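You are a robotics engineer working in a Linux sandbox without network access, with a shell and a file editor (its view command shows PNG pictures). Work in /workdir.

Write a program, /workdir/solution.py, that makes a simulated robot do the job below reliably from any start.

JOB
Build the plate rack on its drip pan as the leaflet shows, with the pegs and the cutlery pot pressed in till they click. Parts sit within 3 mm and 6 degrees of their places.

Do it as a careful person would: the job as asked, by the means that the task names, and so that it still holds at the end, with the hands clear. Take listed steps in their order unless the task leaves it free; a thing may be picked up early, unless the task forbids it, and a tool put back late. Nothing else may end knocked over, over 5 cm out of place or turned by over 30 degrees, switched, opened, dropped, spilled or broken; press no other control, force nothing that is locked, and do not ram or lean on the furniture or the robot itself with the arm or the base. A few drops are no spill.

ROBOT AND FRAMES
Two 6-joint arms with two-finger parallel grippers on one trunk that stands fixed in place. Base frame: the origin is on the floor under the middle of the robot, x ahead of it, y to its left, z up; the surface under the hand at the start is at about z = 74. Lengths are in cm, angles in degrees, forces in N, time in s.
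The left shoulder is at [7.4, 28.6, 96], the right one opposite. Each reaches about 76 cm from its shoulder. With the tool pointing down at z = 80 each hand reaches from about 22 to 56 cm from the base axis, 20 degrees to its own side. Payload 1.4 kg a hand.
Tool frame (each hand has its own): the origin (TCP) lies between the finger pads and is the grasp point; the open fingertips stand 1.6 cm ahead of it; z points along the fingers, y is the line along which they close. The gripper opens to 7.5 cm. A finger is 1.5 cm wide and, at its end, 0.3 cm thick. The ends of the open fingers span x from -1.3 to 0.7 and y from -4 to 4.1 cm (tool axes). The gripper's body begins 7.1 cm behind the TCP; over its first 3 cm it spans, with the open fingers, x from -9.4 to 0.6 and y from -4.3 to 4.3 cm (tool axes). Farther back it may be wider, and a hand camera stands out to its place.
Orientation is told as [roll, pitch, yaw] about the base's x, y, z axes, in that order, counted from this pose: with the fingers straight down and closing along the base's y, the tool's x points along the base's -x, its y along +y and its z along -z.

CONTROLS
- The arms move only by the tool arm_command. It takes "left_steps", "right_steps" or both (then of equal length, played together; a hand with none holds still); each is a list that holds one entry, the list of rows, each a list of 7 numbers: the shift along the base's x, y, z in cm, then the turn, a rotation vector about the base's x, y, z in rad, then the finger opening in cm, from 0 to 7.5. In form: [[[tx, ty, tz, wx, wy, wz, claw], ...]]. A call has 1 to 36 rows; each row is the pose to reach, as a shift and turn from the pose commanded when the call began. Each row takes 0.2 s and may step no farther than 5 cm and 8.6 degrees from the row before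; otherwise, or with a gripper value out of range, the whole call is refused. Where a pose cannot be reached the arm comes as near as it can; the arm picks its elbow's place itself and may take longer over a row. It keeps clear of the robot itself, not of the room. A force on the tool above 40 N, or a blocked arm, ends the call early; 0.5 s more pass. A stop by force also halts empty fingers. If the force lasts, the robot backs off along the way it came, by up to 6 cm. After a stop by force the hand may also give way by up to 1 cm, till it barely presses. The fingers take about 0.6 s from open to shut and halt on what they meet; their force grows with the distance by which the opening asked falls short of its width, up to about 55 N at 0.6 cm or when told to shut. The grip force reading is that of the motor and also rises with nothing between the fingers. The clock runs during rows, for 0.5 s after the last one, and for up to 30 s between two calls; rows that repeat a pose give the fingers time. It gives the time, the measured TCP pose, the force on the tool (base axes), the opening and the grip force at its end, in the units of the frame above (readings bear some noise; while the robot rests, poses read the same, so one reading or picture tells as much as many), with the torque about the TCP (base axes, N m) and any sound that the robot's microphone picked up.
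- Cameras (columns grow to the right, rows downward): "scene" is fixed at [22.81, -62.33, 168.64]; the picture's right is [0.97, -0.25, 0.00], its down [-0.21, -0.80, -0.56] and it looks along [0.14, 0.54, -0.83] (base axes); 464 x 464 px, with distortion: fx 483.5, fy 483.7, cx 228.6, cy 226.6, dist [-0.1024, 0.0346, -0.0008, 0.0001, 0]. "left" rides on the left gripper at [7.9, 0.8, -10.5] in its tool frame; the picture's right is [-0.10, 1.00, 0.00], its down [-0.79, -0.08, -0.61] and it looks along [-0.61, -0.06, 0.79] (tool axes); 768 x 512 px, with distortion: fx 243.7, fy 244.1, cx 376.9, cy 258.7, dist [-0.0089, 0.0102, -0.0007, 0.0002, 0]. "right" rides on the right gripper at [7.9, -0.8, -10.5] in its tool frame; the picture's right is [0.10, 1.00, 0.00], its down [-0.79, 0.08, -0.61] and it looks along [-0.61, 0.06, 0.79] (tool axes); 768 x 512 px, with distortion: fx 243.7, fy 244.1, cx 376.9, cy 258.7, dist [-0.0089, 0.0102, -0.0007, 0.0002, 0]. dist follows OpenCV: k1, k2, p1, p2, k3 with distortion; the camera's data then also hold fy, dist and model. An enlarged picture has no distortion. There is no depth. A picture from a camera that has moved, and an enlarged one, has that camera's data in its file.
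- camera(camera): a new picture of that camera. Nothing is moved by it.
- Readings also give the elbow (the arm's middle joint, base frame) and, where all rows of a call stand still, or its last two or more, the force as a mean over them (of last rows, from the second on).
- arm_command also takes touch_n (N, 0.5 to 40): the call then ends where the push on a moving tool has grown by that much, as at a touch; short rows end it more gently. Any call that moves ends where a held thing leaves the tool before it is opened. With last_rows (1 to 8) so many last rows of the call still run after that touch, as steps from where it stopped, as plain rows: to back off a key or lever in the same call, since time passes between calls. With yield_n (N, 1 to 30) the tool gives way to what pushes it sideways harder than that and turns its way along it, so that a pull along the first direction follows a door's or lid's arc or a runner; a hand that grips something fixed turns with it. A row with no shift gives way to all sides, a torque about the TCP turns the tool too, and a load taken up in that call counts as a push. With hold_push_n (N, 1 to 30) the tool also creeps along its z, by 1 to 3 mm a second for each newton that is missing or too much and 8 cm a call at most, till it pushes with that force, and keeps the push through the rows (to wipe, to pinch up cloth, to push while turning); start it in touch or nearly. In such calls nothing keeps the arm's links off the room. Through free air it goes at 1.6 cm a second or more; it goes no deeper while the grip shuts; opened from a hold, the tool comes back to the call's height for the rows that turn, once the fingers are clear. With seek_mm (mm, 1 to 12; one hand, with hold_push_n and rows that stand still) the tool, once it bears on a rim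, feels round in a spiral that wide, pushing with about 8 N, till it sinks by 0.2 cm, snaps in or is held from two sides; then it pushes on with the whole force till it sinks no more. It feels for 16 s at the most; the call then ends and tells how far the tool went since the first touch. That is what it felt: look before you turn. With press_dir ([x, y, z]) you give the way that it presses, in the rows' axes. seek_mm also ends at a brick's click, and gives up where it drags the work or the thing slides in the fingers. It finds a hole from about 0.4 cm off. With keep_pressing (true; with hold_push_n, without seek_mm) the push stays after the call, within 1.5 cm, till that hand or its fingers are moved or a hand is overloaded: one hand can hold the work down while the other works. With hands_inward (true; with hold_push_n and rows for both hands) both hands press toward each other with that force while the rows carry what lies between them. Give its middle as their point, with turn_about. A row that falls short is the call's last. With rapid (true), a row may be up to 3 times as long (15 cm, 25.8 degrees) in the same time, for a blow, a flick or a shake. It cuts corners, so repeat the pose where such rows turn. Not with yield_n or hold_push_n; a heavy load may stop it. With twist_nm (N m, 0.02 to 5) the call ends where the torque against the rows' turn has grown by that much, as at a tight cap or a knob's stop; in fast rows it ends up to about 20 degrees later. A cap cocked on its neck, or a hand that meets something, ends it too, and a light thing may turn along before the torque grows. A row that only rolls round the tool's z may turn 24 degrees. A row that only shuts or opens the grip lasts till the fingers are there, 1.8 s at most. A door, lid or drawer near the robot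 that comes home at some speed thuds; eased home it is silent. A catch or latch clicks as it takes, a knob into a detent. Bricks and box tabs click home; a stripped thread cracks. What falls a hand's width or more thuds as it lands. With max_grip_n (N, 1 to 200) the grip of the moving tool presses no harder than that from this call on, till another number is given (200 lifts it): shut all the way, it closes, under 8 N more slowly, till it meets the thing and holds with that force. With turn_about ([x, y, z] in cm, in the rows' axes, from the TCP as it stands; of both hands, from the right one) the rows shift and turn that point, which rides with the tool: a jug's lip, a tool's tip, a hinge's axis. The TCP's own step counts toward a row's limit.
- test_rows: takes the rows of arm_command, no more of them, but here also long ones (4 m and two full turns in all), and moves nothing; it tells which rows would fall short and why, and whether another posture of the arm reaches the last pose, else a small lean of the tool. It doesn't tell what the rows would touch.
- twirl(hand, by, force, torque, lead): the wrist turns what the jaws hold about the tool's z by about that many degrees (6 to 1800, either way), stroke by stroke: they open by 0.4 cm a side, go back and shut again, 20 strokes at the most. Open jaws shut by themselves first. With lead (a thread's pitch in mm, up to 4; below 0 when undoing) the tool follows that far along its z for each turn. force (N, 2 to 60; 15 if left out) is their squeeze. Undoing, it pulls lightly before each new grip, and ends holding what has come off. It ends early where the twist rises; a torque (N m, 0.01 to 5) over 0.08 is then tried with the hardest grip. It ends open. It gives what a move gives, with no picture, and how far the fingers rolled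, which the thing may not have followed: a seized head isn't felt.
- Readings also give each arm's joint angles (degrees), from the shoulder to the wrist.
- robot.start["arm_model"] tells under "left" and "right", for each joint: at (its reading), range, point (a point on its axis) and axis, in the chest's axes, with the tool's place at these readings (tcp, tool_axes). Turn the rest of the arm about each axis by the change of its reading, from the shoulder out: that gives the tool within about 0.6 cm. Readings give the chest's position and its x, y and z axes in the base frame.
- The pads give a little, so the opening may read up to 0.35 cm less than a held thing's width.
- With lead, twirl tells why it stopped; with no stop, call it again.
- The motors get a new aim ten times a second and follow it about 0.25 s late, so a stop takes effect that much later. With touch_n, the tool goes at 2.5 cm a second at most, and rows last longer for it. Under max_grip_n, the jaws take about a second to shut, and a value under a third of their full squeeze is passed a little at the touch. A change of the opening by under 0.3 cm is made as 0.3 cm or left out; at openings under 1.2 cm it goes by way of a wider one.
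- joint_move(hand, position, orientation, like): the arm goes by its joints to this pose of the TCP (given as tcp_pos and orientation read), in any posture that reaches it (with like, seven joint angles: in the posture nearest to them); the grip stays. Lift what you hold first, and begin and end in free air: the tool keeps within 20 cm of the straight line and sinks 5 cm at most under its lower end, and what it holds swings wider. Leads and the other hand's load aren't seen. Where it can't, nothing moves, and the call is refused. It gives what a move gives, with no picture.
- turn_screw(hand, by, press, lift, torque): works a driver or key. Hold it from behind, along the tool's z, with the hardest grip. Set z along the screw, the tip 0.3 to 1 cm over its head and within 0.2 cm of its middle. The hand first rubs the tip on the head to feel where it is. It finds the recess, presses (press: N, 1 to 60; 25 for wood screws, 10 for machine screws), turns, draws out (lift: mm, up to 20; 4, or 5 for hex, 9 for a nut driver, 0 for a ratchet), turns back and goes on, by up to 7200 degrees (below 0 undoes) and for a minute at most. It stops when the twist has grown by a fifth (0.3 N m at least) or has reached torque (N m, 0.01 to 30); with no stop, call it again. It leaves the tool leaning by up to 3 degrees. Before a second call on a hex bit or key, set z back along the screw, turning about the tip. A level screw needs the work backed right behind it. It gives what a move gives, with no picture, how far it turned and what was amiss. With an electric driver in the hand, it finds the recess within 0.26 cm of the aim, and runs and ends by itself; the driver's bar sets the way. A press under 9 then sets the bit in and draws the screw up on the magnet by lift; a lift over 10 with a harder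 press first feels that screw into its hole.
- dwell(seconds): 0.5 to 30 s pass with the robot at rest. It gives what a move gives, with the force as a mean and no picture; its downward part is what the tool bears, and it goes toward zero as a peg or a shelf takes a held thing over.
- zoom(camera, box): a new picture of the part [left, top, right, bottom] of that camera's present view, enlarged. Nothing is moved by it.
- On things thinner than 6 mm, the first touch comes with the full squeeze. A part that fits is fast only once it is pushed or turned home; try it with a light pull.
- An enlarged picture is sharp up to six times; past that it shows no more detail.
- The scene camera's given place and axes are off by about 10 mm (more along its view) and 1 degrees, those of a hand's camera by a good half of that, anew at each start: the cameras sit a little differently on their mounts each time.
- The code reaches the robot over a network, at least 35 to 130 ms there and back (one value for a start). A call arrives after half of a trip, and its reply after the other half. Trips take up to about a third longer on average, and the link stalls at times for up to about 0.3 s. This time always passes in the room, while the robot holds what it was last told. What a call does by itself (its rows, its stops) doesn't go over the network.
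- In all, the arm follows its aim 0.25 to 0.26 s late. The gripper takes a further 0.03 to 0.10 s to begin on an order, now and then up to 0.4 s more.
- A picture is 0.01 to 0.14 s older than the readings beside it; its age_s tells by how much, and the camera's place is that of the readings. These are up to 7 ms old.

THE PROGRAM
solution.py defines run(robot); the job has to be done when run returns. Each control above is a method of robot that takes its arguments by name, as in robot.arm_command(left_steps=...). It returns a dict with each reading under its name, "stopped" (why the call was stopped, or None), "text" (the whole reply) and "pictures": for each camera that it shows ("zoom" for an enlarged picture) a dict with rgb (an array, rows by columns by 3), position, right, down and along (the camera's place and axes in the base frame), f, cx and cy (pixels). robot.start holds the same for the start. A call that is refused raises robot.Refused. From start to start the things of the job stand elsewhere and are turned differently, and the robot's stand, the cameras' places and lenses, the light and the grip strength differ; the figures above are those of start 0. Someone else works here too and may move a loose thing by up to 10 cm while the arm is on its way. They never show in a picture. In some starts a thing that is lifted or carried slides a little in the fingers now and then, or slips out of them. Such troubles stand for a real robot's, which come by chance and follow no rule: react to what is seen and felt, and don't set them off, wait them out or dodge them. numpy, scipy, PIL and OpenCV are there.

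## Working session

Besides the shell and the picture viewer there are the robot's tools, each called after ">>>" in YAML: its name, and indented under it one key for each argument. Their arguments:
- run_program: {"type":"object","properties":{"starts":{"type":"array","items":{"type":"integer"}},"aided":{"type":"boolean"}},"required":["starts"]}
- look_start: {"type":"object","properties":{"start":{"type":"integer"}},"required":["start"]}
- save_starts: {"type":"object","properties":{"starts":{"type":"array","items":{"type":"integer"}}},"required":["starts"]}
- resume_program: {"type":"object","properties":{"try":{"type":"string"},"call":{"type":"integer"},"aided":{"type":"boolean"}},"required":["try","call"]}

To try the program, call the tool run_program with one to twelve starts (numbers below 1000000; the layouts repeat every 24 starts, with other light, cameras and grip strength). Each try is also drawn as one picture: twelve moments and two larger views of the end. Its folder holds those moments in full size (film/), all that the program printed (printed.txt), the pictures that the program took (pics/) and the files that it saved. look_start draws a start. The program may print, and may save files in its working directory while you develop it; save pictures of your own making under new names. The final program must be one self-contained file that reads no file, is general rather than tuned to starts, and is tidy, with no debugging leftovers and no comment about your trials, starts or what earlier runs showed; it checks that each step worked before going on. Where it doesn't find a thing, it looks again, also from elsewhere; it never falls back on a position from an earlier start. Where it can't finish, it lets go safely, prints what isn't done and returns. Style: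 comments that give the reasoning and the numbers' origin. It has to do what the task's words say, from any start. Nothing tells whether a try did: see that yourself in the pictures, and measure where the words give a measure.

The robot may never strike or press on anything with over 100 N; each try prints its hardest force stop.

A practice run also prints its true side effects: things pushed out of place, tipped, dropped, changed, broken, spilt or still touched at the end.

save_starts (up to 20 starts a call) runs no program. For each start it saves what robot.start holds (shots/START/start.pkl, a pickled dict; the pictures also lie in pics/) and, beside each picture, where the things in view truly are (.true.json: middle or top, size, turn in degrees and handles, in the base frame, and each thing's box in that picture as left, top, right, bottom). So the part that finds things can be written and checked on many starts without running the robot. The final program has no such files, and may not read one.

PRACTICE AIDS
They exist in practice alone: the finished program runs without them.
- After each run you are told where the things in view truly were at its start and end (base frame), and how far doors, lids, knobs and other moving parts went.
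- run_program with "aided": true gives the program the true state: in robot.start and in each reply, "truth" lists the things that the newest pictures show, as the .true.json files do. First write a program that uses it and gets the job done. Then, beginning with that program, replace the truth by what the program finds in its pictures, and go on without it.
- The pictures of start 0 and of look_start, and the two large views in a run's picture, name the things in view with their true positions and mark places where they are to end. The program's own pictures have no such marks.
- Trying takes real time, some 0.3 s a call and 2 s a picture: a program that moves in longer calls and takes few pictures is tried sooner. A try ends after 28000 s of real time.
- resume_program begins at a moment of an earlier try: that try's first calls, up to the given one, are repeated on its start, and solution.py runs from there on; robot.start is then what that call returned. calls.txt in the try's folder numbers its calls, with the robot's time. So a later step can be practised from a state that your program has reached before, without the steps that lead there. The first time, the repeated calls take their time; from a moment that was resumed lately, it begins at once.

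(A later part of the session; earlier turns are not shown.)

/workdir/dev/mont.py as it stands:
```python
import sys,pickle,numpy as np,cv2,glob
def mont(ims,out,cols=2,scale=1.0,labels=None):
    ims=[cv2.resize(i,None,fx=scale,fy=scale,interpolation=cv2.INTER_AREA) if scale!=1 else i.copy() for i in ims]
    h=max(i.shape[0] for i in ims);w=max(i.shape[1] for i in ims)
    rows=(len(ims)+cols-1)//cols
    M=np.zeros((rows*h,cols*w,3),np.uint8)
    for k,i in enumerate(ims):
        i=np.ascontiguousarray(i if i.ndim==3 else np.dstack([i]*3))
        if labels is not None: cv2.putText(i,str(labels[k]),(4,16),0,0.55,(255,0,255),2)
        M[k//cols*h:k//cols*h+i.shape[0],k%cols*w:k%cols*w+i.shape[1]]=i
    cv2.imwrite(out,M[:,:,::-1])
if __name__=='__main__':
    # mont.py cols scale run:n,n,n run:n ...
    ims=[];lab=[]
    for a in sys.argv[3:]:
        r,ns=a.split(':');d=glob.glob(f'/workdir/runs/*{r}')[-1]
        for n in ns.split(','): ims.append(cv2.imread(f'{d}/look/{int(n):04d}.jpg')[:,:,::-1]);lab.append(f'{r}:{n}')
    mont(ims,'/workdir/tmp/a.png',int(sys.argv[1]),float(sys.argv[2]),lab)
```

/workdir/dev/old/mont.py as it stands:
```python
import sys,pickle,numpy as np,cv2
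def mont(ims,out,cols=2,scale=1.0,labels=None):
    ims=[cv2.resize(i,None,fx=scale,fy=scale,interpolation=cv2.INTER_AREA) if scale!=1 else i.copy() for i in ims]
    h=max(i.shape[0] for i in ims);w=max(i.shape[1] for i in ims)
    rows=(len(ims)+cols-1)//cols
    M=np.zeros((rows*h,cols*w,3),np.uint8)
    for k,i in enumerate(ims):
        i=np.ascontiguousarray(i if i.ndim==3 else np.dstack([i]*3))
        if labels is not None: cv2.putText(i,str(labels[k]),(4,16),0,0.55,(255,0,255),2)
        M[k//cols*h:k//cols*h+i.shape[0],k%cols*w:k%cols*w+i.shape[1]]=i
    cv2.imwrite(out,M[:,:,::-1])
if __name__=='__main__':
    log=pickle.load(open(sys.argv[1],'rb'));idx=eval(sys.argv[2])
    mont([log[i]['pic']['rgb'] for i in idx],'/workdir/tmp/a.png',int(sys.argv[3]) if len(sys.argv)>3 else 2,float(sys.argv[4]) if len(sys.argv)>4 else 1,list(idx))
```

>>> run_program:
  starts: [1,2,4]
  aided: true

```text
start 1: the program ran to its end; ended at 2142 s after 1444 calls; force stops 0; side effects: none; picture: runs/014_start1/film.png
truly, at the start (base frame, cm): drip pan middle [36.7, 11.6, 74.7], turned -90.0 degrees; rack foot middle [38.1, 32.8, 76.6], turned -89.0 degrees; rack foot middle [38.0, 38.0, 76.6], turned -89.0 degrees; plain rail middle [41.8, 43.5, 75.7], turned 1.0 degrees; plain rail middle [41.7, 49.1, 75.7], turned 1.0 degrees; green rail middle [43.5, 59.8, 75.4], turned 16.0 degrees; long peg middle [53.5, -10.2, 80.7], turned -89.0 degrees; long peg middle [53.6, -16.2, 80.7], turned -89.0 degrees; long peg middle [53.8, -22.2, 80.7], turned -89.0 degrees; long peg middle [53.9, -28.2, 80.7], turned -89.0 degrees; long peg middle [47.3, -10.4, 80.7], turned -89.0 degrees; long peg middle [47.5, -16.4, 80.7], turned -89.0 degrees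; long peg middle [47.6, -22.4, 80.7], turned -89.0 degrees; long peg middle [47.7, -28.4, 80.7], turned -89.0 degrees; short peg middle [41.0, -10.5, 78.7], turned -89.0 degrees; short peg middle [41.2, -16.5, 78.7], turned -89.0 degrees
truly, at the end (base frame, cm): drip pan middle [36.7, 11.6, 74.7], turned -90.0 degrees; rack foot middle [36.6, 23.5, 76.2], turned -90.0 degrees; rack foot middle [36.7, -0.5, 76.2], turned -90.0 degrees; plain rail middle [43.4, 11.5, 77.5], turned -90.0 degrees; plain rail middle [36.6, 11.5, 77.5], turned -90.0 degrees; green rail middle [29.9, 11.5, 77.5], turned -90.0 degrees; long peg middle [53.5, -10.2, 80.7], turned -89.0 degrees; long peg middle [43.4, 14.0, 83.1], turned -52.0 degrees; long peg middle [53.8, -22.2, 80.7], turned -89.0 degrees; long peg middle [53.9, -28.2, 80.7], turned -89.0 degrees; long peg middle [43.4, 19.0, 83.0], turned -61.0 degrees; long peg middle [47.5, -16.4, 80.7], turned -89.0 degrees; long peg middle [35.5, 1.7, 79.0], turned -47.0 degrees; long peg middle [43.4, 8.9, 83.1], turned -50.0 degrees; short peg middle [41.0, -10.5, 78.7], turned -89.0 degrees; short peg middle [41.2, -16.5, 78.7], turned -89.0 degrees
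middle rail: the plain rail did not show where expected; trying again
long peg in hole 2 of the back rail: the long peg did not show where expected; trying again
long peg in hole 2 of the back rail: the long peg did not show where expected; trying again
long peg in hole 3 of the back rail: the long peg did not show where expected; trying again
long peg in hole 4 of the back rail: the long peg did not show where expected; trying again
long peg in hole 4 of the back rail: the long peg did not show where expected; trying again
long peg in hole 4 of the back rail: the long peg did not show where expected; trying again
long peg in hole 4 of the back rail: no hand can get at a long peg; trying again
Not done: the long peg in hole 4 of the back rail could not be fitted
end 1444 calls 2142 s

start 2: the program ran to its end; ended at 1100 s after 960 calls; force stops 0; side effects: rack peg is still touched; picture: runs/014_start2/film.png
truly, at the start (base frame, cm): drip pan middle [45.2, 10.7, 74.7], turned -90.0 degrees; rack foot middle [30.8, 31.2, 76.6], turned 92.0 degrees; rack foot middle [35.1, 36.4, 76.6], turned -87.0 degrees; plain rail middle [44.0, 42.2, 75.7], turned 2.0 degrees; plain rail middle [44.4, 49.5, 75.7], turned 172.0 degrees; green rail middle [37.6, 63.9, 74.9], turned -23.0 degrees; long peg middle [53.7, -14.8, 80.7], turned -94.0 degrees; long peg middle [53.3, -20.8, 80.7], turned -94.0 degrees; long peg middle [52.9, -26.8, 80.7], turned -94.0 degrees; long peg middle [52.4, -32.8, 80.7], turned -94.0 degrees; long peg middle [47.5, -14.4, 80.7], turned -94.0 degrees; long peg middle [47.1, -20.4, 80.7], turned -94.0 degrees; long peg middle [46.7, -26.4, 80.7], turned -94.0 degrees; long peg middle [46.3, -32.3, 80.7], turned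 -94.0 degrees; short peg middle [41.2, -13.9, 78.7], turned -94.0 degrees; short peg middle [40.8, -19.9, 78.7], turned -94.0 degrees
truly, at the end (base frame, cm): drip pan middle [45.2, 10.7, 74.7], turned -90.0 degrees; rack foot middle [45.2, 22.8, 76.2], turned 90.0 degrees; rack foot middle [45.3, -1.3, 76.2], turned -90.0 degrees; plain rail middle [52.0, 10.7, 77.5], turned -90.0 degrees; plain rail middle [45.3, 10.7, 77.5], turned 90.0 degrees; green rail middle [38.5, 10.7, 77.5], turned -90.0 degrees; long peg middle [53.7, -14.8, 80.7], turned -94.0 degrees; long peg middle [52.1, 8.2, 83.0], turned -70.0 degrees; long peg middle [52.0, 13.2, 83.1], turned -52.0 degrees; long peg middle [52.4, -32.8, 80.7], turned -94.0 degrees; long peg middle [52.0, 18.2, 83.1], turned -58.0 degrees; long peg middle [52.2, 3.0, 88.6], turned -67.0 degrees; long peg middle [46.7, -26.4, 80.7], turned -94.0 degrees; long peg middle [46.3, -32.3, 80.7], turned -94.0 degrees; short peg middle [41.2, -13.9, 78.7], turned -94.0 degrees; short peg middle [40.8, -19.9, 78.7], turned -94.0 degrees
long peg in hole 2 of the back rail: the long peg in hole 2 of the back rail does not go in; trying again
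long peg in hole 4 of the back rail: the long peg did not show where expected; trying again
long peg in hole 4 of the back rail: the long peg in hole 4 of the back rail does not go in; trying again
Not done: the left arm is at the end of its reach
end 960 calls 1100 s

start 4: the program ran to its end; ended at 575 s after 431 calls; force stops 0; side effects: none; picture: runs/014_start4/film.png
truly, at the start (base frame, cm): drip pan middle [44.7, 15.4, 74.7], turned -85.0 degrees; rack foot middle [34.0, 36.3, 76.6], turned -89.0 degrees; rack foot middle [33.9, 41.5, 76.6], turned -89.0 degrees; plain rail middle [37.9, 46.9, 75.7], turned 1.0 degrees; plain rail middle [47.8, 70.3, 74.9], turned -2.0 degrees; green rail middle [41.2, 56.8, 75.7], turned 22.0 degrees; long peg middle [53.0, -7.4, 80.7], turned -85.0 degrees; long peg middle [53.5, -13.4, 80.7], turned -85.0 degrees; long peg middle [54.0, -19.4, 80.7], turned -85.0 degrees; long peg middle [54.5, -25.4, 80.7], turned -85.0 degrees; long peg middle [46.8, -7.9, 80.7], turned -85.0 degrees; long peg middle [47.3, -13.9, 80.7], turned -85.0 degrees; long peg middle [47.8, -19.9, 80.7], turned -85.0 degrees; long peg middle [48.3, -25.9, 80.7], turned -85.0 degrees; short peg middle [40.5, -8.4, 78.7], turned -85.0 degrees; short peg middle [41.0, -14.4, 78.7], turned -85.0 degrees
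truly, at the end (base frame, cm): drip pan middle [44.7, 15.4, 74.7], turned -85.0 degrees; rack foot middle [43.7, 27.4, 76.2], turned -85.0 degrees; rack foot middle [45.8, 3.5, 76.2], turned -85.0 degrees; plain rail middle [51.5, 16.1, 77.5], turned -85.0 degrees; plain rail middle [44.8, 15.5, 77.5], turned -85.0 degrees; green rail middle [38.0, 14.9, 77.5], turned -85.0 degrees; long peg middle [53.0, -7.4, 80.7], turned -85.0 degrees; long peg middle [53.5, -13.4, 80.7], turned -85.0 degrees; long peg middle [54.0, -19.4, 80.7], turned -85.0 degrees; long peg middle [54.5, -25.4, 80.7], turned -85.0 degrees; long peg middle [50.8, 23.6, 83.0], turned -46.0 degrees; long peg middle [47.3, -13.9, 80.7], turned -85.0 degrees; long peg middle [47.8, -19.9, 80.7], turned -85.0 degrees; long peg middle [48.3, -25.9, 80.7], turned -85.0 degrees; short peg middle [40.5, -8.4, 78.7], turned -85.0 degrees; short peg middle [41.0, -14.4, 78.7], turned -85.0 degrees
right foot: the foot did not show where expected; trying again
long peg in hole 2 of the back rail: the long peg did not show where expected; trying again
long peg in hole 2 of the back rail: the long peg did not show where expected; trying again
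long peg in hole 2 of the back rail: the long peg did not show where expected; trying again
Not done: the left arm is at the end of its reach
end 431 calls 574 s
```

```bash
cd /workdir; awk 'NR%8==0' tmp/mem.log | head -20; cat runs/014_start4/log.txt | cut -c1-230 | head -150
```

```text
13:33:32 920 17 15 245 15 254 15 244
13:36:12 1098 17 15 308 15 311 15 282
13:38:53 1120 17 15 310 15 313 15 283
13:41:33 1076 17 15 311 15 289 15 285
13:44:13 1174 17 15 313 15 317 15 337
13:46:53 1303 17 15 367 15 318 15 416
13:49:33 1740 17 15 368 15 636 15 525
13:52:13 1060 17 15 370 15 441
13:54:54 1153 17 15 371 15 505
13:57:34 1126 17 15 369 15 506
14:00:14 1204 17 15 370 15 589
14:02:54 1268 17 15 552 15 449
14:05:34 1096 17 15 348 15 493
14:08:14 1276 17 15 350 15 671
14:10:54 890 17 15 351 15 301
14:13:35 707 17 15 15 423
14:16:15 912 17 15 640
14:18:55 585 17 15 323
14:21:35 764 17 15 481
14:24:15 950 17 15 683
[0] t0 survey
  [3] look l 
  [5] look l 
  [7] look l 
  [9] look l 
  [11] look l 
  [13] look l 
  [15] look l 
  [17] look l 
  [19] look l 
  [21] look l 
  [23] look r 
  [25] look r 
  [27] look r 
  [29] look r 
  [31] look r 
  [33] look r 
  [35] look r 
  [37] look r 
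  [39] look r 
  [41] look r 
   survey -> ..  
  find pan True [44.9 14.4 74. ]z[0. 0. 1.] yaw 94 cpu 5
  find stand True [ 41.4 -18.2  74. ]z[0. 0. 1.] yaw -86 cpu 9
  find green rail True [41.8 56.  74.9]z[ 0.02 -0.04  1.  ] yaw 21 cpu 4
  find plain rail True [48.6 69.5 74. ]z[-0.01 -0.03  1.  ] yaw 177 cpu 4
  find plain rail True [38.5 46.1 74.8]z[-0.   -0.02  1.  ] yaw 0 cpu 4
  find foot True [34.6 40.8 74.3]z[-0.01 -0.02  1.  ] yaw -0 cpu 6
  find foot True [34.6 35.4 74.5]z[ 0.01 -0.02  1.  ] yaw 0 cpu 6
  find pot True [27.1 16.3 76.9]z[-0.28 -0.96 -0.  ] yaw -9 cpu 2
[41] t49 fetch left foot
[41] t49 choose left foot
   choose -> (left foot [0.  0.  2.2]z[ 0.17 -0.   -0.98])  
[41] t49 pick left foot [0.  0.  2.2]z[ 0.17 -0.   -0.98]
  [43] look l pa+75/75:0.14 st+68/68:0.19 gr+74/67:0.17 pl+80/74:0.07 pl+74/67:0.07 fo-16/15:0.13 fo+53/47:0.12
  [43] settle 0.28 -> 0.28 in 0 (want 0.40)
  [45] look l pa+68/68:0.15 pl+82/88:0.19 fo-12/9:0.13 fo+54/53:0.20
  [48] settle 0.42 -> 0.24 in 3 (want 0.12)
  [51] look l pa+73/73:0.13 pl+83/86:0.03 fo-17/13:0.20 fo*+67/59:0.21
   pick -> None inhand [-0.24 -0.01 -0.16  0.37  0.42  0.29] w 2.33 
   fetch -> foot  
[51] t90 fit left foot foot
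  [53] look l pa+83/83:0.14 st+58/58:0.14 pl+58/64:0.11 fo-19/15:0.32 fo*+71/65:0.02
[54] t95 line_up left foot foot [0. 0. 0.]
  [55] look l pa+82/82:0.09 pl+59/58:0.04 fo-20/20:0.07 fo*+69/62:0.01
  [58] settle 0.38 -> 0.12 in 3 (want 0.07)
  [59] look l pa+80/80:0.19 pl+63/57:0.10 fo-19/19:0.07 fo*+70/63:0.00
  [60] settle 0.12 -> 0.06 in 1 (want 0.07)
  [61] look l pa+81/81:0.04 pl+63/59:0.04 fo-17/17:0.09 fo*+70/63:0.00
   line_up -> None [[-0.01, -0.02, 0.82], [-0.01, -0.05, 0.85]] tilt 0.1 F [ 3.6 -0.1 -2. ] 
[61] t100 lower left foot foot [0. 0. 0.]
  [69] look l pa+79/79:0.27 pl+53/62:0.03 fo-21/21:0.12 fo*+67/62:0.01
   lower -> True [[0.05, 0.07, -0.08], [0.05, 0.1, -0.01]] tilt 0.3 F [ 2.3 -0.6 14.9] 
  [72] look l pa+79/79:0.13 st+61/61:0.16 pl+59/68:0.06 fo-20/16:0.15 fo+69/62:0.13
   fit -> None [[-0.05, 0.01, 0.01], [-0.05, 0.05, 0.01]] tilt 0.0 F  
[72] t112 fetch right foot
[72] t112 choose right foot
   choose -> (left foot [0.  0.  2.2]z[ 0.17  0.   -0.98])  
[72] t112 pick left foot [0.  0.  2.2]z[ 0.17  0.   -0.98]
  [74] look l pa+72/72:0.10 gr+73/66:0.02 pl+81/75:0.02 pl+72/66:0.03 fo+39/39:1.77 fo+59/58:0.04
  [75] settle 1.90 -> 0.22 in 1 (want 0.40)
  [77] look l gr+80/80:0.16 pl+79/90:0.04 fo-31/30:0.14
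[77] t119 recover the foot did not show where expected
[79] t122 survey
  [81] look l pa+73/73:0.16 st+65/50:0.06 fo+59/57:0.03 po+54/48:0.04
  [83] look l pa+74/74:0.14 st+61/48:0.04 fo+66/60:0.03 po-53/29:0.04
  [85] look l pa+77/77:0.11 st+64/50:0.03
  [87] look l pa+77/77:0.13 st+66/54:0.04 gr+77/74:0.07 pl+81/77:0.04 pl+60/65:0.01 fo+50/50:0.02
  [89] look l pa+72/72:0.13 st+57/44:0.03 gr+74/63:0.10 pl+79/73:0.05 pl+66/63:0.02 fo+59/56:0.02 po+58/45:0.04
  [91] look l pa+73/73:0.14 st+60/42:0.05 gr+72/68:0.01 pl+79/69:0.05 pl+54/56:0.03 fo+65/60:0.01
  [93] look l pa+79/79:0.05 gr+74/61:0.06 pl+75/62:0.03 pl+71/63:0.04
  [95] look l pa+77/77:0.17 gr+75/54:0.05 pl+72/58:0.07 pl+68/53:0.01 fo+64/60:0.02
  [97] look r pa+77/77:0.10 st+62/51:0.12 fo+57/67:0.02 po+54/65:0.09
  [99] look r pa+74/74:0.14 st+62/51:0.08 pl+88/88:0.11 fo+59/67:0.03 po+60/71:0.08
  [101] look r pa+69/69:0.08 st+64/49:0.11 fo+61/64:0.05 po+58/66:0.05
  [103] look r pa+82/82:0.16 st+66/52:0.04
  [105] look r pa+84/84:0.27 st+65/53:0.08
  [107] look r pa+80/80:0.14 st+62/47:0.09
  [109] look r st+55/56:0.09
  [111] look r st+60/55:0.09
   survey -> ..  
  find foot True [42.7 41.4 74.7]z[0.   0.05 1.  ] yaw 0 cpu 3
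[111] t163 fetch right foot
[111] t163 choose right foot
   choose -> (left foot [0.  0.  2.2]z[ 0.17  0.   -0.98])  
[111] t163 pick left foot [0.  0.  2.2]z[ 0.17  0.   -0.98]
  [113] look l pa+76/76:0.10 gr+75/74:0.11 pl+78/70:0.02 pl+62/78:0.02 fo+60/62:0.02 fo+54/49:0.10
  [114] settle 0.48 -> 0.14 in 1 (want 0.40)
  [116] look l pl+74/88:0.12 fo+47/46:0.08
  [117] settle 0.30 -> 0.09 in 1 (want 0.12)
  [120] look l pa+78/78:0.02 gr+82/82:0.03 pl+76/87:0.09 fo+69/69:0.08 fo*+62/56:0.12
   pick -> None inhand [ 0.01  0.02 -0.25 -1.73 -0.6  -0.06] w 2.35 
   fetch -> foot  
[120] t176 fit right foot foot
  [122] look l pa+70/70:0.05 st+59/53:0.17 fo+53/72:0.03 fo*+70/57:0.03
[123] t183 line_up right foot foot [0. 0. 0.]
  [124] look l pa+83/83:0.10 st+58/53:0.07 fo*+69/58:0.01
  [127] settle 0.16 -> 0.19 in 3 (want 0.07)
  [128] look l pa+82/82:0.02 st+58/51:0.08 fo*+69/57:0.00
  [129] settle 0.13 -> 0.07 in 1 (want 0.07)
  [130] look l pa+82/82:0.04 st+59/51:0.06 fo*+70/60:0.00
  [133] settle 0.16 -> 0.14 in 3 (want 0.07)
  [134] look l pa+82/82:0.09 st+58/50:0.08 fo*+69/58:0.00
  [137] settle 0.12 -> 0.43 in 3 (want 0.07)
  [138] look l pa+82/82:0.04 st+59/53:0.03 fo*+69/58:0.00
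  [141] settle 0.41 -> 0.08 in 3 (want 0.07)
   line_up -> None [[0.04, -0.0, 0.91], [0.04, 0.02, 0.87]] tilt 0.1 F [ 1.1 -0.8  0.2] 
[141] t199 lower right foot foot [0. 0. 0.]
  [147] look l pa+82/82:0.05 st+57/51:0.02 fo*+65/56:0.06
   lower -> False [[-0.17, 0.04, 0.58], [-0.17, -0.05, 0.08]] tilt 1.9 F [-2.9  2.6  7.4] 
  [149] look l pa+83/83:0.17 st+59/52:0.05 fo*+63/52:0.01
[150] t208 line_up right foot foot [0. 0. 0.]
  [151] look l pa+83/83:0.05 st+59/54:0.12 fo*+65/56:0.00
  [154] settle 0.40 -> 0.18 in 3 (want 0.07)
  [155] look l pa+83/83:0.03 st+59/53:0.08 fo*+65/55:0.00
  [158] settle 0.24 -> 0.25 in 3 (want 0.07)
  [159] look l pa+82/82:0.09 st+60/53:0.06 fo*+65/55:0.01
  [162] settle 0.26 -> 0.09 in 3 (want 0.07)
  [163] look l pa+82/82:0.04 st+59/53:0.01 fo*+64/54:0.00
   line_up -> None [[0.06, -0.01, 0.83], [0.05, 0.0, 0.88]] tilt 0.2 F [0.7 0.  0.4] 
[163] t219 lower right foot foot [0. 0. 0.]
  [170] look l pa+82/82:0.08 st+59/54:0.03 fo*+64/54:0.01
   lower -> True [[0.02, -0.01, 0.01], [0.02, -0.0, 0.02]] tilt 0.1 F [-3.3  2.5  5.2] 
  [173] look l pa+77/77:0.13 st+60/55:0.10 fo+56/73:0.08 fo+69/59:0.02
   fit -> None [[0.03, -0.05, 0.01], [0.03, -0.06, 0.0]] tilt 0.0 F  
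[173] t230 fetch back rail
[173] t230 choose back rail
   choose -> (left plain rail [0.  0.  2.2]z[ 0.17  0.   -0.98])  
[173] t230 pick left plain rail [0.  0.  2.2]z[ 0.17  0.   -0.98]
  [175] look l pa+77/77:0.06 gr+63/66:0.11 pl+80/72:0.04 pl+71/70:0.02 fo+58/61:0.07
  [176] settle 0.44 -> 0.10 in 1 (want 0.40)
  [178] look l gr+76/75:0.12 pl+80/88:0.04
  [179] settle 0.17 -> 0.12 in 1 (want 0.12)
  [182] look l gr+77/76:0.12 pl*+83/89:0.06
   pick -> None inhand [ 0.05  0.02 -0.09 -0.31 -0.16 -0.06] w 2.74 
   fetch -> plain rail  
[182] t241 fit back rail plain rail
  [184] look l pa+75/75:0.24 st+70/70:0.10 po+74/74:0.05 fo+72/69:0.13 pl*+81/80:0.02
[185] t248 line_up back rail plain rail [0. 0. 0.]
  [186] look l pa+73/73:0.14 st+66/66:0.10 fo+67/72:0.04 pl*+82/81:0.01
  [189] settle 0.31 -> 0.27 in 3 (want 0.07)
  [190] look l pa+70/70:0.10 st+67/67:0.04 fo+71/72:0.03 pl*+82/81:0.00
  [193] settle 0.31 -> 0.18 in 3 (want 0.07)
  [194] look l pa+72/72:0.10 st+65/65:0.05 fo+70/73:0.03 pl*+82/81:0.00
   line_up -> None [[-0.08, 0.04, 1.97], [-0.05, 0.04, 2.02]] tilt 0.2 F [ 4.5 -0.8 -1.9] 
[194] t255 lower back rail plain rail [0. 0. 0.]
  [204] look l pa+73/73:0.12 st+61/61:0.03 fo+68/55:0.04 pl*+81/81:0.00
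   lower -> True [[0.05, 0.04, 0.17], [0.07, 0.05, 0.07]] tilt 0.2 F [ 0.2 -0.2  1.1] 
  [207] look l pa+72/72:0.13 st+63/53:0.10 pl+79/71:0.08 fo+67/67:0.04 po+64/64:0.04 fo+66/65:0.08
   fit -> None [[0.04, 0.06, 0.02], [0.04, 0.06, 0.01]] tilt 0.0 F  
```

```bash
cd /workdir && cat runs/014_start4/log.txt | cut -c1-200 | awk '/fetch long peg in hole 1/{f=1} f' | head -150
```

```text
[274] t351 fetch long peg in hole 1 of the back rail
[274] t351 choose long peg in hole 1 of the back rail
   choose -> (left long peg [0.  0.  7.5]z[ 0.32  0.27 -0.91])  cpu 6
[274] t351 pick left long peg [0.  0.  7.5]z[ 0.32  0.27 -0.91]
  [276] look l pa+77/77:0.13 st+57/48:0.10 pl+73/48:0.10 lo+54/40:0.08
  [277] settle 0.55 -> 0.10 in 1 (want 0.40)
  [279] look l pa+82/82:0.12 st+53/47:0.06 pl+65/65:0.04 lo+67/67:0.01
  [282] settle 0.32 -> 0.20 in 3 (want 0.12)
  [285] look l pa+83/83:0.07 st+56/48:0.11 pl+74/74:0.02 lo*+53/42:0.11
   pick -> None inhand [ 0.07  0.08  0.15  0.44 -0.71 -0.1 ] w 1.14 
   fetch -> long peg  cpu 7
[285] t370 fit long peg in hole 1 of the back rail long peg
  [287] look l pa+77/77:0.10 st+69/55:0.03 pl+83/82:0.04 pl+75/66:0.03 fo+70/70:0.08 fo+79/79:0.04 lo*+71/59:0.02
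[288] t376 line_up long peg in hole 1 of the back rail long peg [0. 0. 0.]
  [289] look l pa+69/69:0.20 pl+87/91:0.01 pl+82/81:0.03 fo+54/54:0.08 lo*+73/60:0.01
  [290] settle 0.35 -> 0.04 in 1 (want 0.04)
  [291] look l pa+80/80:0.06 pl+86/90:0.06 pl+81/80:0.03 fo+56/56:0.07 lo*+70/55:0.01
  [294] settle 0.09 -> 0.13 in 3 (want 0.04)
  [295] look l pa+81/81:0.01 pl+86/90:0.01 pl+80/78:0.03 fo+58/58:0.07 lo*+73/63:0.01
  [298] settle 0.14 -> 0.12 in 3 (want 0.04)
  [299] look l pa+81/81:0.03 pl+86/90:0.01 pl+80/79:0.03 fo+61/61:0.07 lo*+73/60:0.02
  [302] settle 0.15 -> 0.40 in 3 (want 0.04)
  [303] look l pa+81/81:0.14 pl+87/90:0.02 pl+83/81:0.01 fo+67/67:0.10 lo*+75/64:0.03
  [306] settle 0.39 -> 0.15 in 3 (want 0.04)
   line_up -> None [[-0.08, -0.03, 1.53]] tilt 0.1 F [ 1.  -0.6  0.5] 
[306] t392 lower long peg in hole 1 of the back rail long peg [0. 0. 0.]
  [313] look l pa+79/79:0.16 pl+87/90:0.03 pl+78/76:0.04 fo+65/65:0.08 lo*+82/80:0.01
   lower -> True [[0.0, 0.01, 0.52]] tilt 0.0 F [-1.2 -0.6  5.2] 
[313] t399 press long peg in hole 1 of the back rail long peg
  [314] push 6 miss [ 0.02 -0.08 -0.02  0.14 -0.13 -0.25] F [-2.9  0.9  6.8]
  [315] look l pa+77/77:0.07 pl+85/86:0.03 pl+79/75:0.04 fo+67/67:0.07 lo*+82/78:0.03
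  [316] push 10 miss [ 0.1   0.02  0.03  0.09 -0.54 -0.27] F [-0.7 -0.3  9.5]
  [317] look l pa+78/78:0.08 pl+85/86:0.04 pl+77/74:0.03 fo+63/63:0.07 lo*+82/77:0.02
  [318] push 14 miss [ 0.01 -0.01 -0.07  0.34 -0.26 -0.43] F [-0.1 -1.4 12.1]
  [319] look l pa+80/80:0.08 pl+85/87:0.02 pl+77/73:0.03 fo+62/62:0.07 lo*+82/76:0.02
  [320] STOP/SOUND None ['heard: snap']
  [320] push 17 miss [ 0.03 -0.01 -0.36  0.39  0.07 -0.5 ] F [ 2.1 -1.5 12.6]
  [321] look l pa+78/78:0.08 pl+85/87:0.08 pl+76/78:0.04 fo+60/60:0.07 lo*+81/81:0.05
  [322] push 0 miss [ 0.07 -0.04 -0.07 -0.16 -0.08 -0.46] F [ 5.5 -0.8  0.8]
   press -> None [[0.08, -0.06, -0.07]] tilt 0.2 F [ 5.5 -0.8  0.8] 
   fit -> None [[0.08, -0.06, -0.07]] tilt 0.2 F  
[324] t411 fetch long peg in hole 2 of the back rail
[324] t411 choose long peg in hole 2 of the back rail
   choose -> (left long peg [0.  0.  7.5]z[ 0.41  0.49 -0.77])  
[324] t411 pick left long peg [0.  0.  7.5]z[ 0.41  0.49 -0.77]
  [326] look l pa+83/83:0.07 st+53/47:0.08 pl+73/50:0.05 lo-64/31:0.08
[326] t418 recover the long peg did not show where expected
[328] t421 survey
  [330] look l pa+68/68:0.20 st+67/52:0.09 gr+75/61:0.02 pl+73/57:0.02 pl+72/54:0.07 fo+57/57:0.08 po+52/46:0.03 fo+69/69:0.01
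  [332] look l pa+66/66:0.23 st+59/50:0.08 gr+77/59:0.02 pl+76/63:0.01 pl+78/72:0.03 fo+45/45:0.06 po-54/32:0.02 fo+61/61:0.01
  [334] look l pa+67/67:0.06 st+63/51:0.04 gr+78/76:0.03 pl+76/61:0.02 pl+75/66:0.03 fo+64/64:0.01
  [336] look l pa+70/70:0.06 st+65/58:0.05 gr+78/73:0.03 pl+75/60:0.02 pl+67/54:0.02 fo+51/51:0.04 fo+76/76:0.01
  [338] look l pa+67/67:0.15 st+59/48:0.07 gr+75/64:0.02 pl+73/56:0.01 pl+74/56:0.01 fo+48/48:0.06 po+58/44:0.03 fo+61/61:0.06
  [340] look l pa+69/69:0.11 st+59/52:0.08 gr+78/70:0.07 pl+75/63:0.04 pl+72/65:0.03 fo+49/49:0.06 fo+82/82:0.01
  [342] look l pa+78/78:0.16
  [344] look l pa+80/80:0.10 gr+78/61:0.03 pl+69/50:0.02 pl+72/58:0.04 fo+46/46:0.06
  [346] look r pa+76/76:0.08 st+62/54:0.15 gr+78/68:0.06 pl+76/74:0.03 pl+80/78:0.01 fo+41/41:0.04 po+57/68:0.03 fo+63/63:0.01
  [348] look r pa+73/73:0.14 st+62/51:0.11 gr+80/74:0.05 pl+76/76:0.02 pl+75/77:0.01 fo+35/35:0.02 po+60/71:0.05 fo+57/57:0.01
  [350] look r pa+69/69:0.19 st+62/51:0.12 gr+79/72:0.03 pl+76/72:0.00 pl+77/63:0.03 fo+50/50:0.06 po+58/65:0.04 fo+63/63:0.02
  [352] look r pa+73/73:0.28 st+65/54:0.04 gr+74/51:0.06 pl+73/65:0.04 pl+81/74:0.03 fo+65/65:0.01
  [354] look r pa+79/79:0.05 st+63/52:0.10 gr+80/75:0.04 pl+78/77:0.03 pl+78/67:0.02 fo+54/54:0.02
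  [356] look r pa+70/70:0.19 st+59/48:0.20 gr+78/78:0.15 pl+78/79:0.08 pl+79/79:0.03 fo+61/61:0.03
  [358] look r st+57/59:0.03
  [360] look r st+61/56:0.07
   survey -> ..  
  find long peg False [ 71.2 -47.2  75.1]z[-1.  0.  0.]  cpu 4
[360] t462 survey
  [362] look l pa+67/67:0.16 st+65/52:0.09 gr+75/60:0.03 pl+73/55:0.03 pl+73/56:0.03 fo+58/58:0.03 po+51/47:0.03 fo+69/69:0.04
  [364] look l pa+69/69:0.14 st+59/49:0.04 gr+77/59:0.02 pl+77/63:0.01 pl+77/71:0.01 fo+48/48:0.05 po-53/32:0.03 fo+67/67:0.03
  [366] look l pa+67/67:0.06 st+64/51:0.02 gr+77/76:0.05 pl+77/61:0.03 pl+74/65:0.04 fo+65/65:0.02
  [368] look l pa+72/72:0.08 st+66/59:0.06 gr+79/73:0.03 pl+76/60:0.01 pl+69/52:0.01 fo+55/55:0.03 fo+81/81:0.01
  [370] look l pa+65/65:0.06 st+59/48:0.08 gr+76/64:0.02 pl+74/58:0.01 pl+74/54:0.01 fo+50/50:0.03 po+57/42:0.03 fo+61/61:0.06
  [372] look l pa+69/69:0.12 st+58/51:0.11 gr+78/69:0.05 pl+76/64:0.03 pl+73/64:0.01 fo+53/53:0.04 fo+80/80:0.00
  [374] look l pa+80/80:0.13
  [376] look l pa+79/79:0.28 gr+75/59:0.05 pl+69/52:0.02 pl+74/58:0.03 fo+47/47:0.04
  [378] look r pa+77/77:0.05 st+62/53:0.13 gr+78/70:0.04 pl+77/75:0.02 pl+81/79:0.01 fo+37/37:0.07 po+57/69:0.02 fo+65/65:0.04
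  [380] look r pa+74/74:0.17 st+62/51:0.07 gr+80/75:0.03 pl+77/77:0.02 pl+75/77:0.02 fo+37/37:0.05 po+60/74:0.03 fo+64/64:0.01
  [382] look r pa+67/67:0.13 st+62/51:0.08 gr+79/72:0.03 pl+76/70:0.01 pl+77/64:0.02 fo+53/53:0.05 po+58/67:0.02 fo+65/65:0.03
  [384] look r pa+74/74:0.26 st+65/54:0.03 gr+73/48:0.04 pl+73/62:0.02 pl+80/70:0.02 fo+66/66:0.02
  [386] look r pa+81/81:0.16 st+63/53:0.08 gr+81/76:0.05 pl+79/77:0.02 pl+79/68:0.02 fo+62/62:0.03
  [388] look r pa+70/70:0.19 st+59/48:0.19 gr+78/68:0.13 pl+78/79:0.06 pl+79/78:0.03 fo+65/65:0.01
  [390] look r st+55/57:0.05
  [392] look r st+61/56:0.08
   survey -> ..  
  find long peg True [ 29.5 -46.8  79.2]z[ 1.   -0.01  0.02] yaw -0 cpu 3
[392] t507 fetch long peg in hole 2 of the back rail
[392] t507 choose long peg in hole 2 of the back rail
   choose -> (right long peg [-1.3  0.   2. ]z[0.97 0.   0.26])  
[392] t507 pick right long peg [-1.3  0.   2. ]z[0.97 0.   0.26]
  [394] look r pa+62/62:0.55 st+57/47:0.23 pl+66/70:0.04 lo-62/32:1.18
[394] t516 recover the long peg did not show where expected
[396] t519 survey
  [399] look l pa+67/67:0.16 st+64/51:0.09 gr+75/59:0.03 pl+72/54:0.02 pl+73/54:0.03 fo+60/60:0.02 po+52/49:0.02 fo+66/66:0.04
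  [401] look l pa+67/67:0.15 st+59/50:0.03 gr+77/58:0.02 pl+77/62:0.01 pl+78/70:0.01 fo+56/56:0.04 po-54/29:0.03 fo+63/63:0.03
  [403] look l pa+69/69:0.09 st+63/51:0.02 gr+77/75:0.05 pl+76/60:0.03 pl+75/65:0.04 fo+68/68:0.01
  [405] look l pa+68/68:0.11 st+66/60:0.04 gr+80/72:0.03 pl+76/59:0.01 pl+69/51:0.02 fo+53/53:0.03 fo+79/79:0.01
  [407] look l pa+66/66:0.11 st+59/48:0.06 gr+76/64:0.02 pl+73/56:0.01 pl+73/56:0.01 fo+48/48:0.03 po+56/39:0.03 fo+60/60:0.05
  [409] look l pa+68/68:0.12 st+58/50:0.10 gr+76/68:0.05 pl+74/62:0.02 pl+72/64:0.01 fo+53/53:0.05 fo+78/78:0.01
  [411] look l pa+79/79:0.16
  [413] look l pa+79/79:0.25 gr+76/59:0.06 pl+69/51:0.02 pl+73/60:0.04 fo+49/49:0.04
  [415] look r pa+73/73:0.10 st+62/53:0.11 gr+78/69:0.04 pl+77/76:0.01 pl+80/78:0.01 fo+42/42:0.04 po+57/70:0.01 fo+62/62:0.03
  [417] look r pa+74/74:0.17 st+61/51:0.09 gr+80/75:0.03 pl+77/77:0.02 pl+75/78:0.02 fo+38/38:0.03 po+60/73:0.04 fo+65/65:0.01
  [419] look r pa+70/70:0.11 st+62/51:0.08 gr+79/73:0.02 pl+77/72:0.01 pl+77/63:0.02 fo+52/52:0.04 po+59/69:0.02 fo+67/67:0.03
  [421] look r pa+72/72:0.31 st+65/54:0.05 gr+73/48:0.07 pl+73/65:0.05 pl+82/74:0.03 fo+66/66:0.02
  [423] look r pa+80/80:0.09 st+63/53:0.08 gr+80/75:0.03 pl+78/77:0.02 pl+78/66:0.02 fo+61/61:0.02
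  [425] look r pa+72/72:0.24 st+59/49:0.16 gr+77/67:0.11 pl+79/80:0.07 pl+79/79:0.03 fo+68/68:0.02
  [427] look r st+59/60:0.04
  [429] look r st+60/54:0.02
   survey -> ..  
  find long peg True [ 29.5 -45.9  77.9]z[ 1.  0. -0.] yaw -145 cpu 4
[429] t563 fetch long peg in hole 2 of the back rail
[429] t563 choose long peg in hole 2 of the back rail
   choose -> (right long peg [-1.3  0.   2. ]z[0.97 0.   0.26])  
[429] t563 pick right long peg [-1.3  0.   2. ]z[0.97 0.   0.26]
  [431] look r pa+67/67:0.39 st+57/48:0.20 pl+71/70:0.07 fo+72/72:0.02 lo-56/22:1.52
[431] t574 recover the long peg did not show where expected
```

```bash
cd /workdir && python dev/mont.py 2 1 014_start4:276,326,394,321
```

```text
(no output)
```

View /workdir/tmp/a.png

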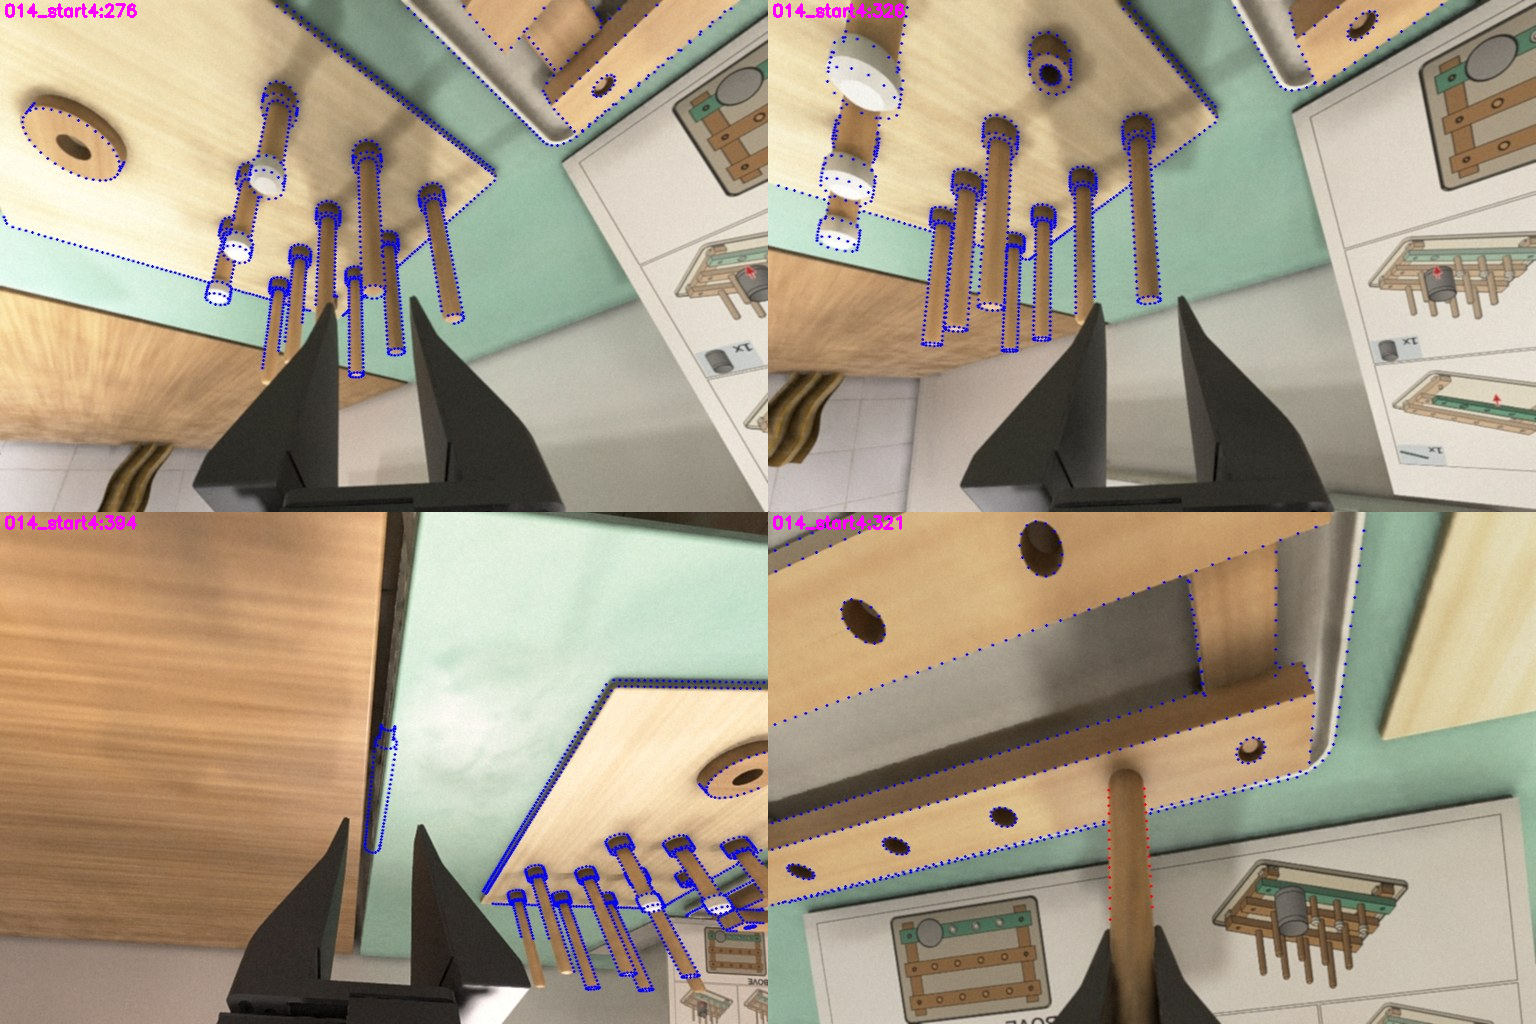

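```bash
cd /workdir && cat runs/014_start2/log.txt | cut -c1-200 | awk '/fetch long peg in hole 1/{f=1} f' | sed -E 's/(pa|st|pl|fo|gr|po)\+[0-9]+\/[0-9]+:[0-9.]+ ?//g' | grep -v "look . $" | head -150
```

```text
[346] t400 fetch long peg in hole 1 of the back rail
[346] t400 choose long peg in hole 1 of the back rail
   choose -> (left long peg [0.  0.  7.5]z[ 0.41  0.49 -0.77])  
[346] t400 pick left long peg [0.  0.  7.5]z[ 0.41  0.49 -0.77]
  [348] look l lo+65/36:0.07
  [349] settle 0.49 -> 0.23 in 1 (want 0.40)
  [351] look l lo+77/52:0.06
  [352] settle 0.21 -> 0.11 in 1 (want 0.12)
  [355] look l lo*+69/59:0.09
   pick -> None inhand [-0.08 -0.01 -0.05  0.59 -0.53  0.33] w 1.16 
   fetch -> long peg  cpu 6
[355] t416 fit long peg in hole 1 of the back rail long peg
  [357] look l lo*+78/66:0.10
[358] t422 line_up long peg in hole 1 of the back rail long peg [0. 0. 0.]
  [359] look l lo*+78/65:0.02
  [362] settle 0.59 -> 0.21 in 3 (want 0.04)
  [363] look l lo*+77/64:0.03
  [366] settle 0.15 -> 0.04 in 3 (want 0.04)
  [367] look l lo*+79/66:0.03
   line_up -> None [[-0.02, 0.02, 1.62]] tilt 0.4 F [ 1.5 -0.5 -1.1] 
[367] t430 lower long peg in hole 1 of the back rail long peg [0. 0. 0.]
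  [374] look l lo*+80/63:0.01
   lower -> True [[0.02, -0.01, 0.79]] tilt 0.3 F [-1.2  0.6  3.5] 
[374] t437 press long peg in hole 1 of the back rail long peg
  [375] push 6 miss [ 0.06 -0.    0.02 -0.02  0.03  0.12] F [-2.  -0.9  3. ]
  [376] look l lo*+83/69:0.01
  [377] push 10 miss [ 0.06 -0.02 -0.06  0.01  0.09  0.12] F [ 3.2 -0.9  7.4]
  [378] look l lo*+84/69:0.04
  [379] push 14 miss [-0.1   0.04 -0.12  0.23  0.34  0.2 ] F [0.8 0.5 8.7]
  [380] look l lo*+84/70:0.06
  [381] push 17 miss [ 0.02 -0.07 -0.05  0.31 -0.11  0.03] F [-0.2 -0.3 10.6]
  [382] look l lo*+88/84:0.04
  [383] STOP/SOUND None ['heard: snap']
  [383] push 20 miss [-0.16  0.09 -0.27  0.37  0.49  0.22] F [ 1.4  0.2 12.1]
  [384] look l pa-16/16:0.33 lo*+89/89:0.15
  [385] push 0 miss [-0.2   0.07 -0.11  0.31  0.28  0.31] F [ 0.5 -0.3 -1.5]
   press -> None [[-0.24, 0.12, -0.11]] tilt 0.4 F [ 0.5 -0.3 -1.5] 
   fit -> None [[-0.24, 0.12, -0.11]] tilt 0.4 F  
[387] t453 fetch long peg in hole 2 of the back rail
[387] t453 choose long peg in hole 2 of the back rail
   choose -> (right long peg [0.  0.  7.5]z[-0.11  0.63 -0.77])  
[387] t453 pick right long peg [0.  0.  7.5]z[-0.11  0.63 -0.77]
  [390] look r lo+77/52:0.05
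  [390] settle 0.40 -> 0.40 in 0 (want 0.40)
  [392] look r lo+84/56:0.03
  [394] settle 0.23 -> 0.07 in 2 (want 0.12)
  [397] look r lo*+75/58:0.17
   pick -> None inhand [ 0.02 -0.03 -0.11  1.12  0.89  0.19] w 1.16 
   fetch -> long peg  
[397] t472 fit long peg in hole 2 of the back rail long peg
  [399] look r lo*+77/65:0.01
[400] t479 line_up long peg in hole 2 of the back rail long peg [0. 0. 0.]
  [401] look r pl-51/8:0.23 pl-44/4:0.14 fo-24/24:0.03 lo*+72/57:0.01
  [404] settle 0.45 -> 0.22 in 3 (want 0.04)
  [405] look r lo*+71/55:0.02
  [408] settle 0.55 -> 0.04 in 3 (want 0.04)
  [409] look r lo*+74/60:0.02
  [412] settle 0.11 -> 0.20 in 3 (want 0.04)
  [413] look r pl-49/10:0.18 pl-45/11:0.08 fo-26/26:0.03 lo*+71/53:0.01
  [415] settle 0.37 -> 0.04 in 2 (want 0.04)
  [416] look r pl-48/8:0.21 pl-44/9:0.09 fo-26/26:0.03 lo*+74/59:0.02
  [418] settle 0.11 -> 0.02 in 2 (want 0.04)
   line_up -> None [[0.01, -0.01, 1.67]] tilt 0.1 F [1.  0.8 0.3] 
[418] t496 lower long peg in hole 2 of the back rail long peg [0. 0. 0.]
  [423] look r lo*+70/52:0.02
   lower -> False [[0.28, -0.15, 1.2]] tilt 0.2 F [-4.5 -4.4  0.5] 
  [425] look r lo*+77/65:0.03
[426] t504 line_up long peg in hole 2 of the back rail long peg [0. 0. 0.]
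  [427] look r pl-47/2:0.21 pl-46/15:0.09 fo-22/22:0.04 lo*+66/45:0.01
  [430] settle 0.36 -> 0.55 in 3 (want 0.04)
  [431] look r pl-46/3:0.23 pl-41/4:0.10 fo-19/19:0.04 lo*+73/56:0.02
  [434] settle 0.60 -> 0.17 in 3 (want 0.04)
  [435] look r lo*+73/58:0.02
  [438] settle 0.24 -> 0.50 in 3 (want 0.04)
  [439] look r lo*+72/55:0.01
  [442] settle 0.43 -> 0.07 in 3 (want 0.04)
  [443] look r lo*+72/56:0.01
  [446] settle 0.12 -> 0.21 in 3 (want 0.04)
   line_up -> None [[0.12, 0.02, 1.83]] tilt 0.4 F [4.3 3.8 1.1] 
[446] t523 lower long peg in hole 2 of the back rail long peg [0. 0. 0.]
  [449] look r pl-79/76:0.31 pl-71/70:0.33 fo-61/61:0.36 lo*+71/55:0.01
   lower -> False [[-0.09, 0.31, 1.94]] tilt 0.4 F [1.1 0.6 0.5] 
  [451] look r gr-52/52:0.41 pl-48/0:0.37 pl-40/7:0.15 fo-21/21:0.15 lo*+78/68:0.06
[452] t529 line_up long peg in hole 2 of the back rail long peg [0.1  0.14 0.  ]
  [453] look r pl-50/8:0.20 pl-45/10:0.08 fo-23/23:0.01 lo*+67/46:0.01
  [456] settle 0.54 -> 0.17 in 3 (want 0.04)
  [457] look r pl-49/8:0.21 pl-43/6:0.09 fo-22/22:0.06 lo*+71/56:0.02
  [460] settle 0.25 -> 0.21 in 3 (want 0.04)
  [461] look r pl-50/7:0.20 pl-43/7:0.08 fo-22/22:0.08 lo*+70/53:0.02
  [464] settle 0.25 -> 0.22 in 3 (want 0.04)
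  [465] look r pl-48/3:0.22 pl-43/8:0.08 fo-24/24:0.02 lo*+68/49:0.02
  [468] settle 0.29 -> 0.21 in 3 (want 0.04)
  [469] look r pl-47/3:0.21 pl-42/3:0.07 fo-20/20:0.02 lo*+69/51:0.02
  [472] settle 0.28 -> 0.18 in 3 (want 0.04)
   line_up -> None [[0.09, 0.09, 1.47]] tilt 0.2 F [4.3 3.1 2.4] 
[472] t548 lower long peg in hole 2 of the back rail long peg [0.1  0.14 0.  ]
  [476] look r pl-50/2:0.18 pl-72/70:0.37 fo-63/63:0.33 lo*+69/51:0.02
   lower -> False [[0.15, 0.22, 1.33]] tilt 0.1 F [-0.1 -1.   5.1] 
  [478] look r pl-48/2:0.06 pl-43/6:0.03 fo-21/21:0.06 lo*+75/61:0.05
[479] t555 line_up long peg in hole 2 of the back rail long peg [-0.1  -0.14  0.  ]
  [480] look r pl-49/3:0.09 pl-45/8:0.05 fo-20/20:0.04 lo*+68/49:0.01
  [483] settle 0.29 -> 0.22 in 3 (want 0.04)
  [484] look r pl-78/75:0.27 pl-44/7:0.05 fo-21/21:0.03 lo*+71/55:0.02
  [487] settle 0.22 -> 0.10 in 3 (want 0.04)
  [488] look r pl-50/5:0.12 pl-44/5:0.05 fo-20/20:0.01 lo*+70/53:0.02
  [491] settle 0.17 -> 0.25 in 3 (want 0.04)
  [492] look r pl-50/11:0.21 pl-22/8:0.10 fo-24/24:0.02 lo*+66/45:0.01
  [495] settle 0.36 -> 0.04 in 3 (want 0.04)
  [496] look r pl-79/75:0.28 pl-45/4:0.06 fo-17/17:0.00 lo*+72/56:0.02
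  [499] settle 0.08 -> 0.35 in 3 (want 0.04)
   line_up -> None [[0.12, -0.02, 1.9]] tilt 0.4 F [-3.8 -3.3 -0.2] 
[499] t574 lower long peg in hole 2 of the back rail long peg [-0.1  -0.14  0.  ]
  [503] look r pl-39/8:0.29 pl-22/7:0.10 fo-41/41:0.28 lo*+67/49:0.01
   lower -> False [[-0.06, -0.22, 1.61]] tilt 0.5 F [3.1 2.6 4.4] 
  [505] look r gr-25/0:0.32 pl-7/1:0.03 pl-35/4:0.16 fo-21/21:0.08 lo*+76/63:0.07
[506] t581 line_up long peg in hole 2 of the back rail long peg [-0.14  0.1   0.  ]
  [507] look r pl-47/4:0.24 pl-42/11:0.09 fo-21/21:0.09 lo*+72/56:0.02
  [510] settle 0.34 -> 0.18 in 3 (want 0.04)
  [511] look r pl-51/6:0.23 pl-41/7:0.10 fo-22/22:0.03 lo*+70/54:0.02
  [514] settle 0.30 -> 0.33 in 3 (want 0.04)
  [515] look r pl-81/78:0.29 pl-22/8:0.05 fo-22/22:0.03 lo*+65/42:0.01
  [517] settle 0.27 -> 0.04 in 2 (want 0.04)
  [518] look r pl-44/5:0.20 pl-22/9:0.09 fo-23/23:0.01 lo*+70/54:0.02
  [521] settle 0.11 -> 0.10 in 3 (want 0.04)
  [522] look r pl-47/11:0.20 pl-20/5:0.10 fo-22/22:0.04 lo*+68/49:0.00
  [525] settle 0.21 -> 0.20 in 3 (want 0.04)
   line_up -> None [[-0.31, 0.01, 1.6]] tilt 0.4 F [-3.8 -3.4 -1. ] 
[525] t598 lower long peg in hole 2 of the back rail long peg [-0.14  0.1   0.  ]
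  [530] look r pl-80/78:0.28 pl-73/69:0.35 fo-68/68:0.28 lo*+62/40:0.11
   lower -> False [[-0.17, 0.53, 1.29]] tilt 0.6 F [-3.1 -3.2  7.4] 
  [532] look r gr-50/0:0.22 pl-12/2:0.02 pl-22/9:0.14 fo-20/20:0.06 lo*+76/65:0.10
[533] t606 line_up long peg in hole 2 of the back rail long peg [ 0.14 -0.1   0.  ]
  [534] look r pl-45/6:0.23 pl-22/8:0.13 fo-23/23:0.03 lo*+64/43:0.02
  [537] settle 0.51 -> 0.50 in 3 (want 0.04)
  [538] look r lo*+73/57:0.03
  [541] settle 0.26 -> 0.06 in 3 (want 0.04)
  [542] look r lo*+72/56:0.02
  [545] settle 0.22 -> 0.51 in 3 (want 0.04)
  [546] look r lo*+72/54:0.02
  [549] settle 0.48 -> 0.13 in 3 (want 0.04)
  [550] look r lo*+73/58:0.02
  [553] settle 0.23 -> 0.37 in 3 (want 0.04)
   line_up -> None [[0.29, -0.03, 1.97]] tilt 0.3 F [-4.1 -3.8 -1.1] 
[553] t625 lower long peg in hole 2 of the back rail long peg [ 0.14 -0.1   0.  ]
  [558] look r pl-50/13:0.23 pl-75/76:0.33 fo-53/53:0.32 lo*+70/52:0.02
   lower -> False [[0.57, 0.02, 1.42]] tilt 0.5 F [2.  1.3 1.7] 
  [560] look r gr-75/75:0.30 pl-47/5:0.22 pl-61/29:0.28 fo-20/20:0.09 lo*+76/64:0.06
[560] t632 recover the long peg in hole 2 of the back rail does not go in
[562] t635 fetch long peg in hole 2 of the back rail
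   fetch -> long peg  
```

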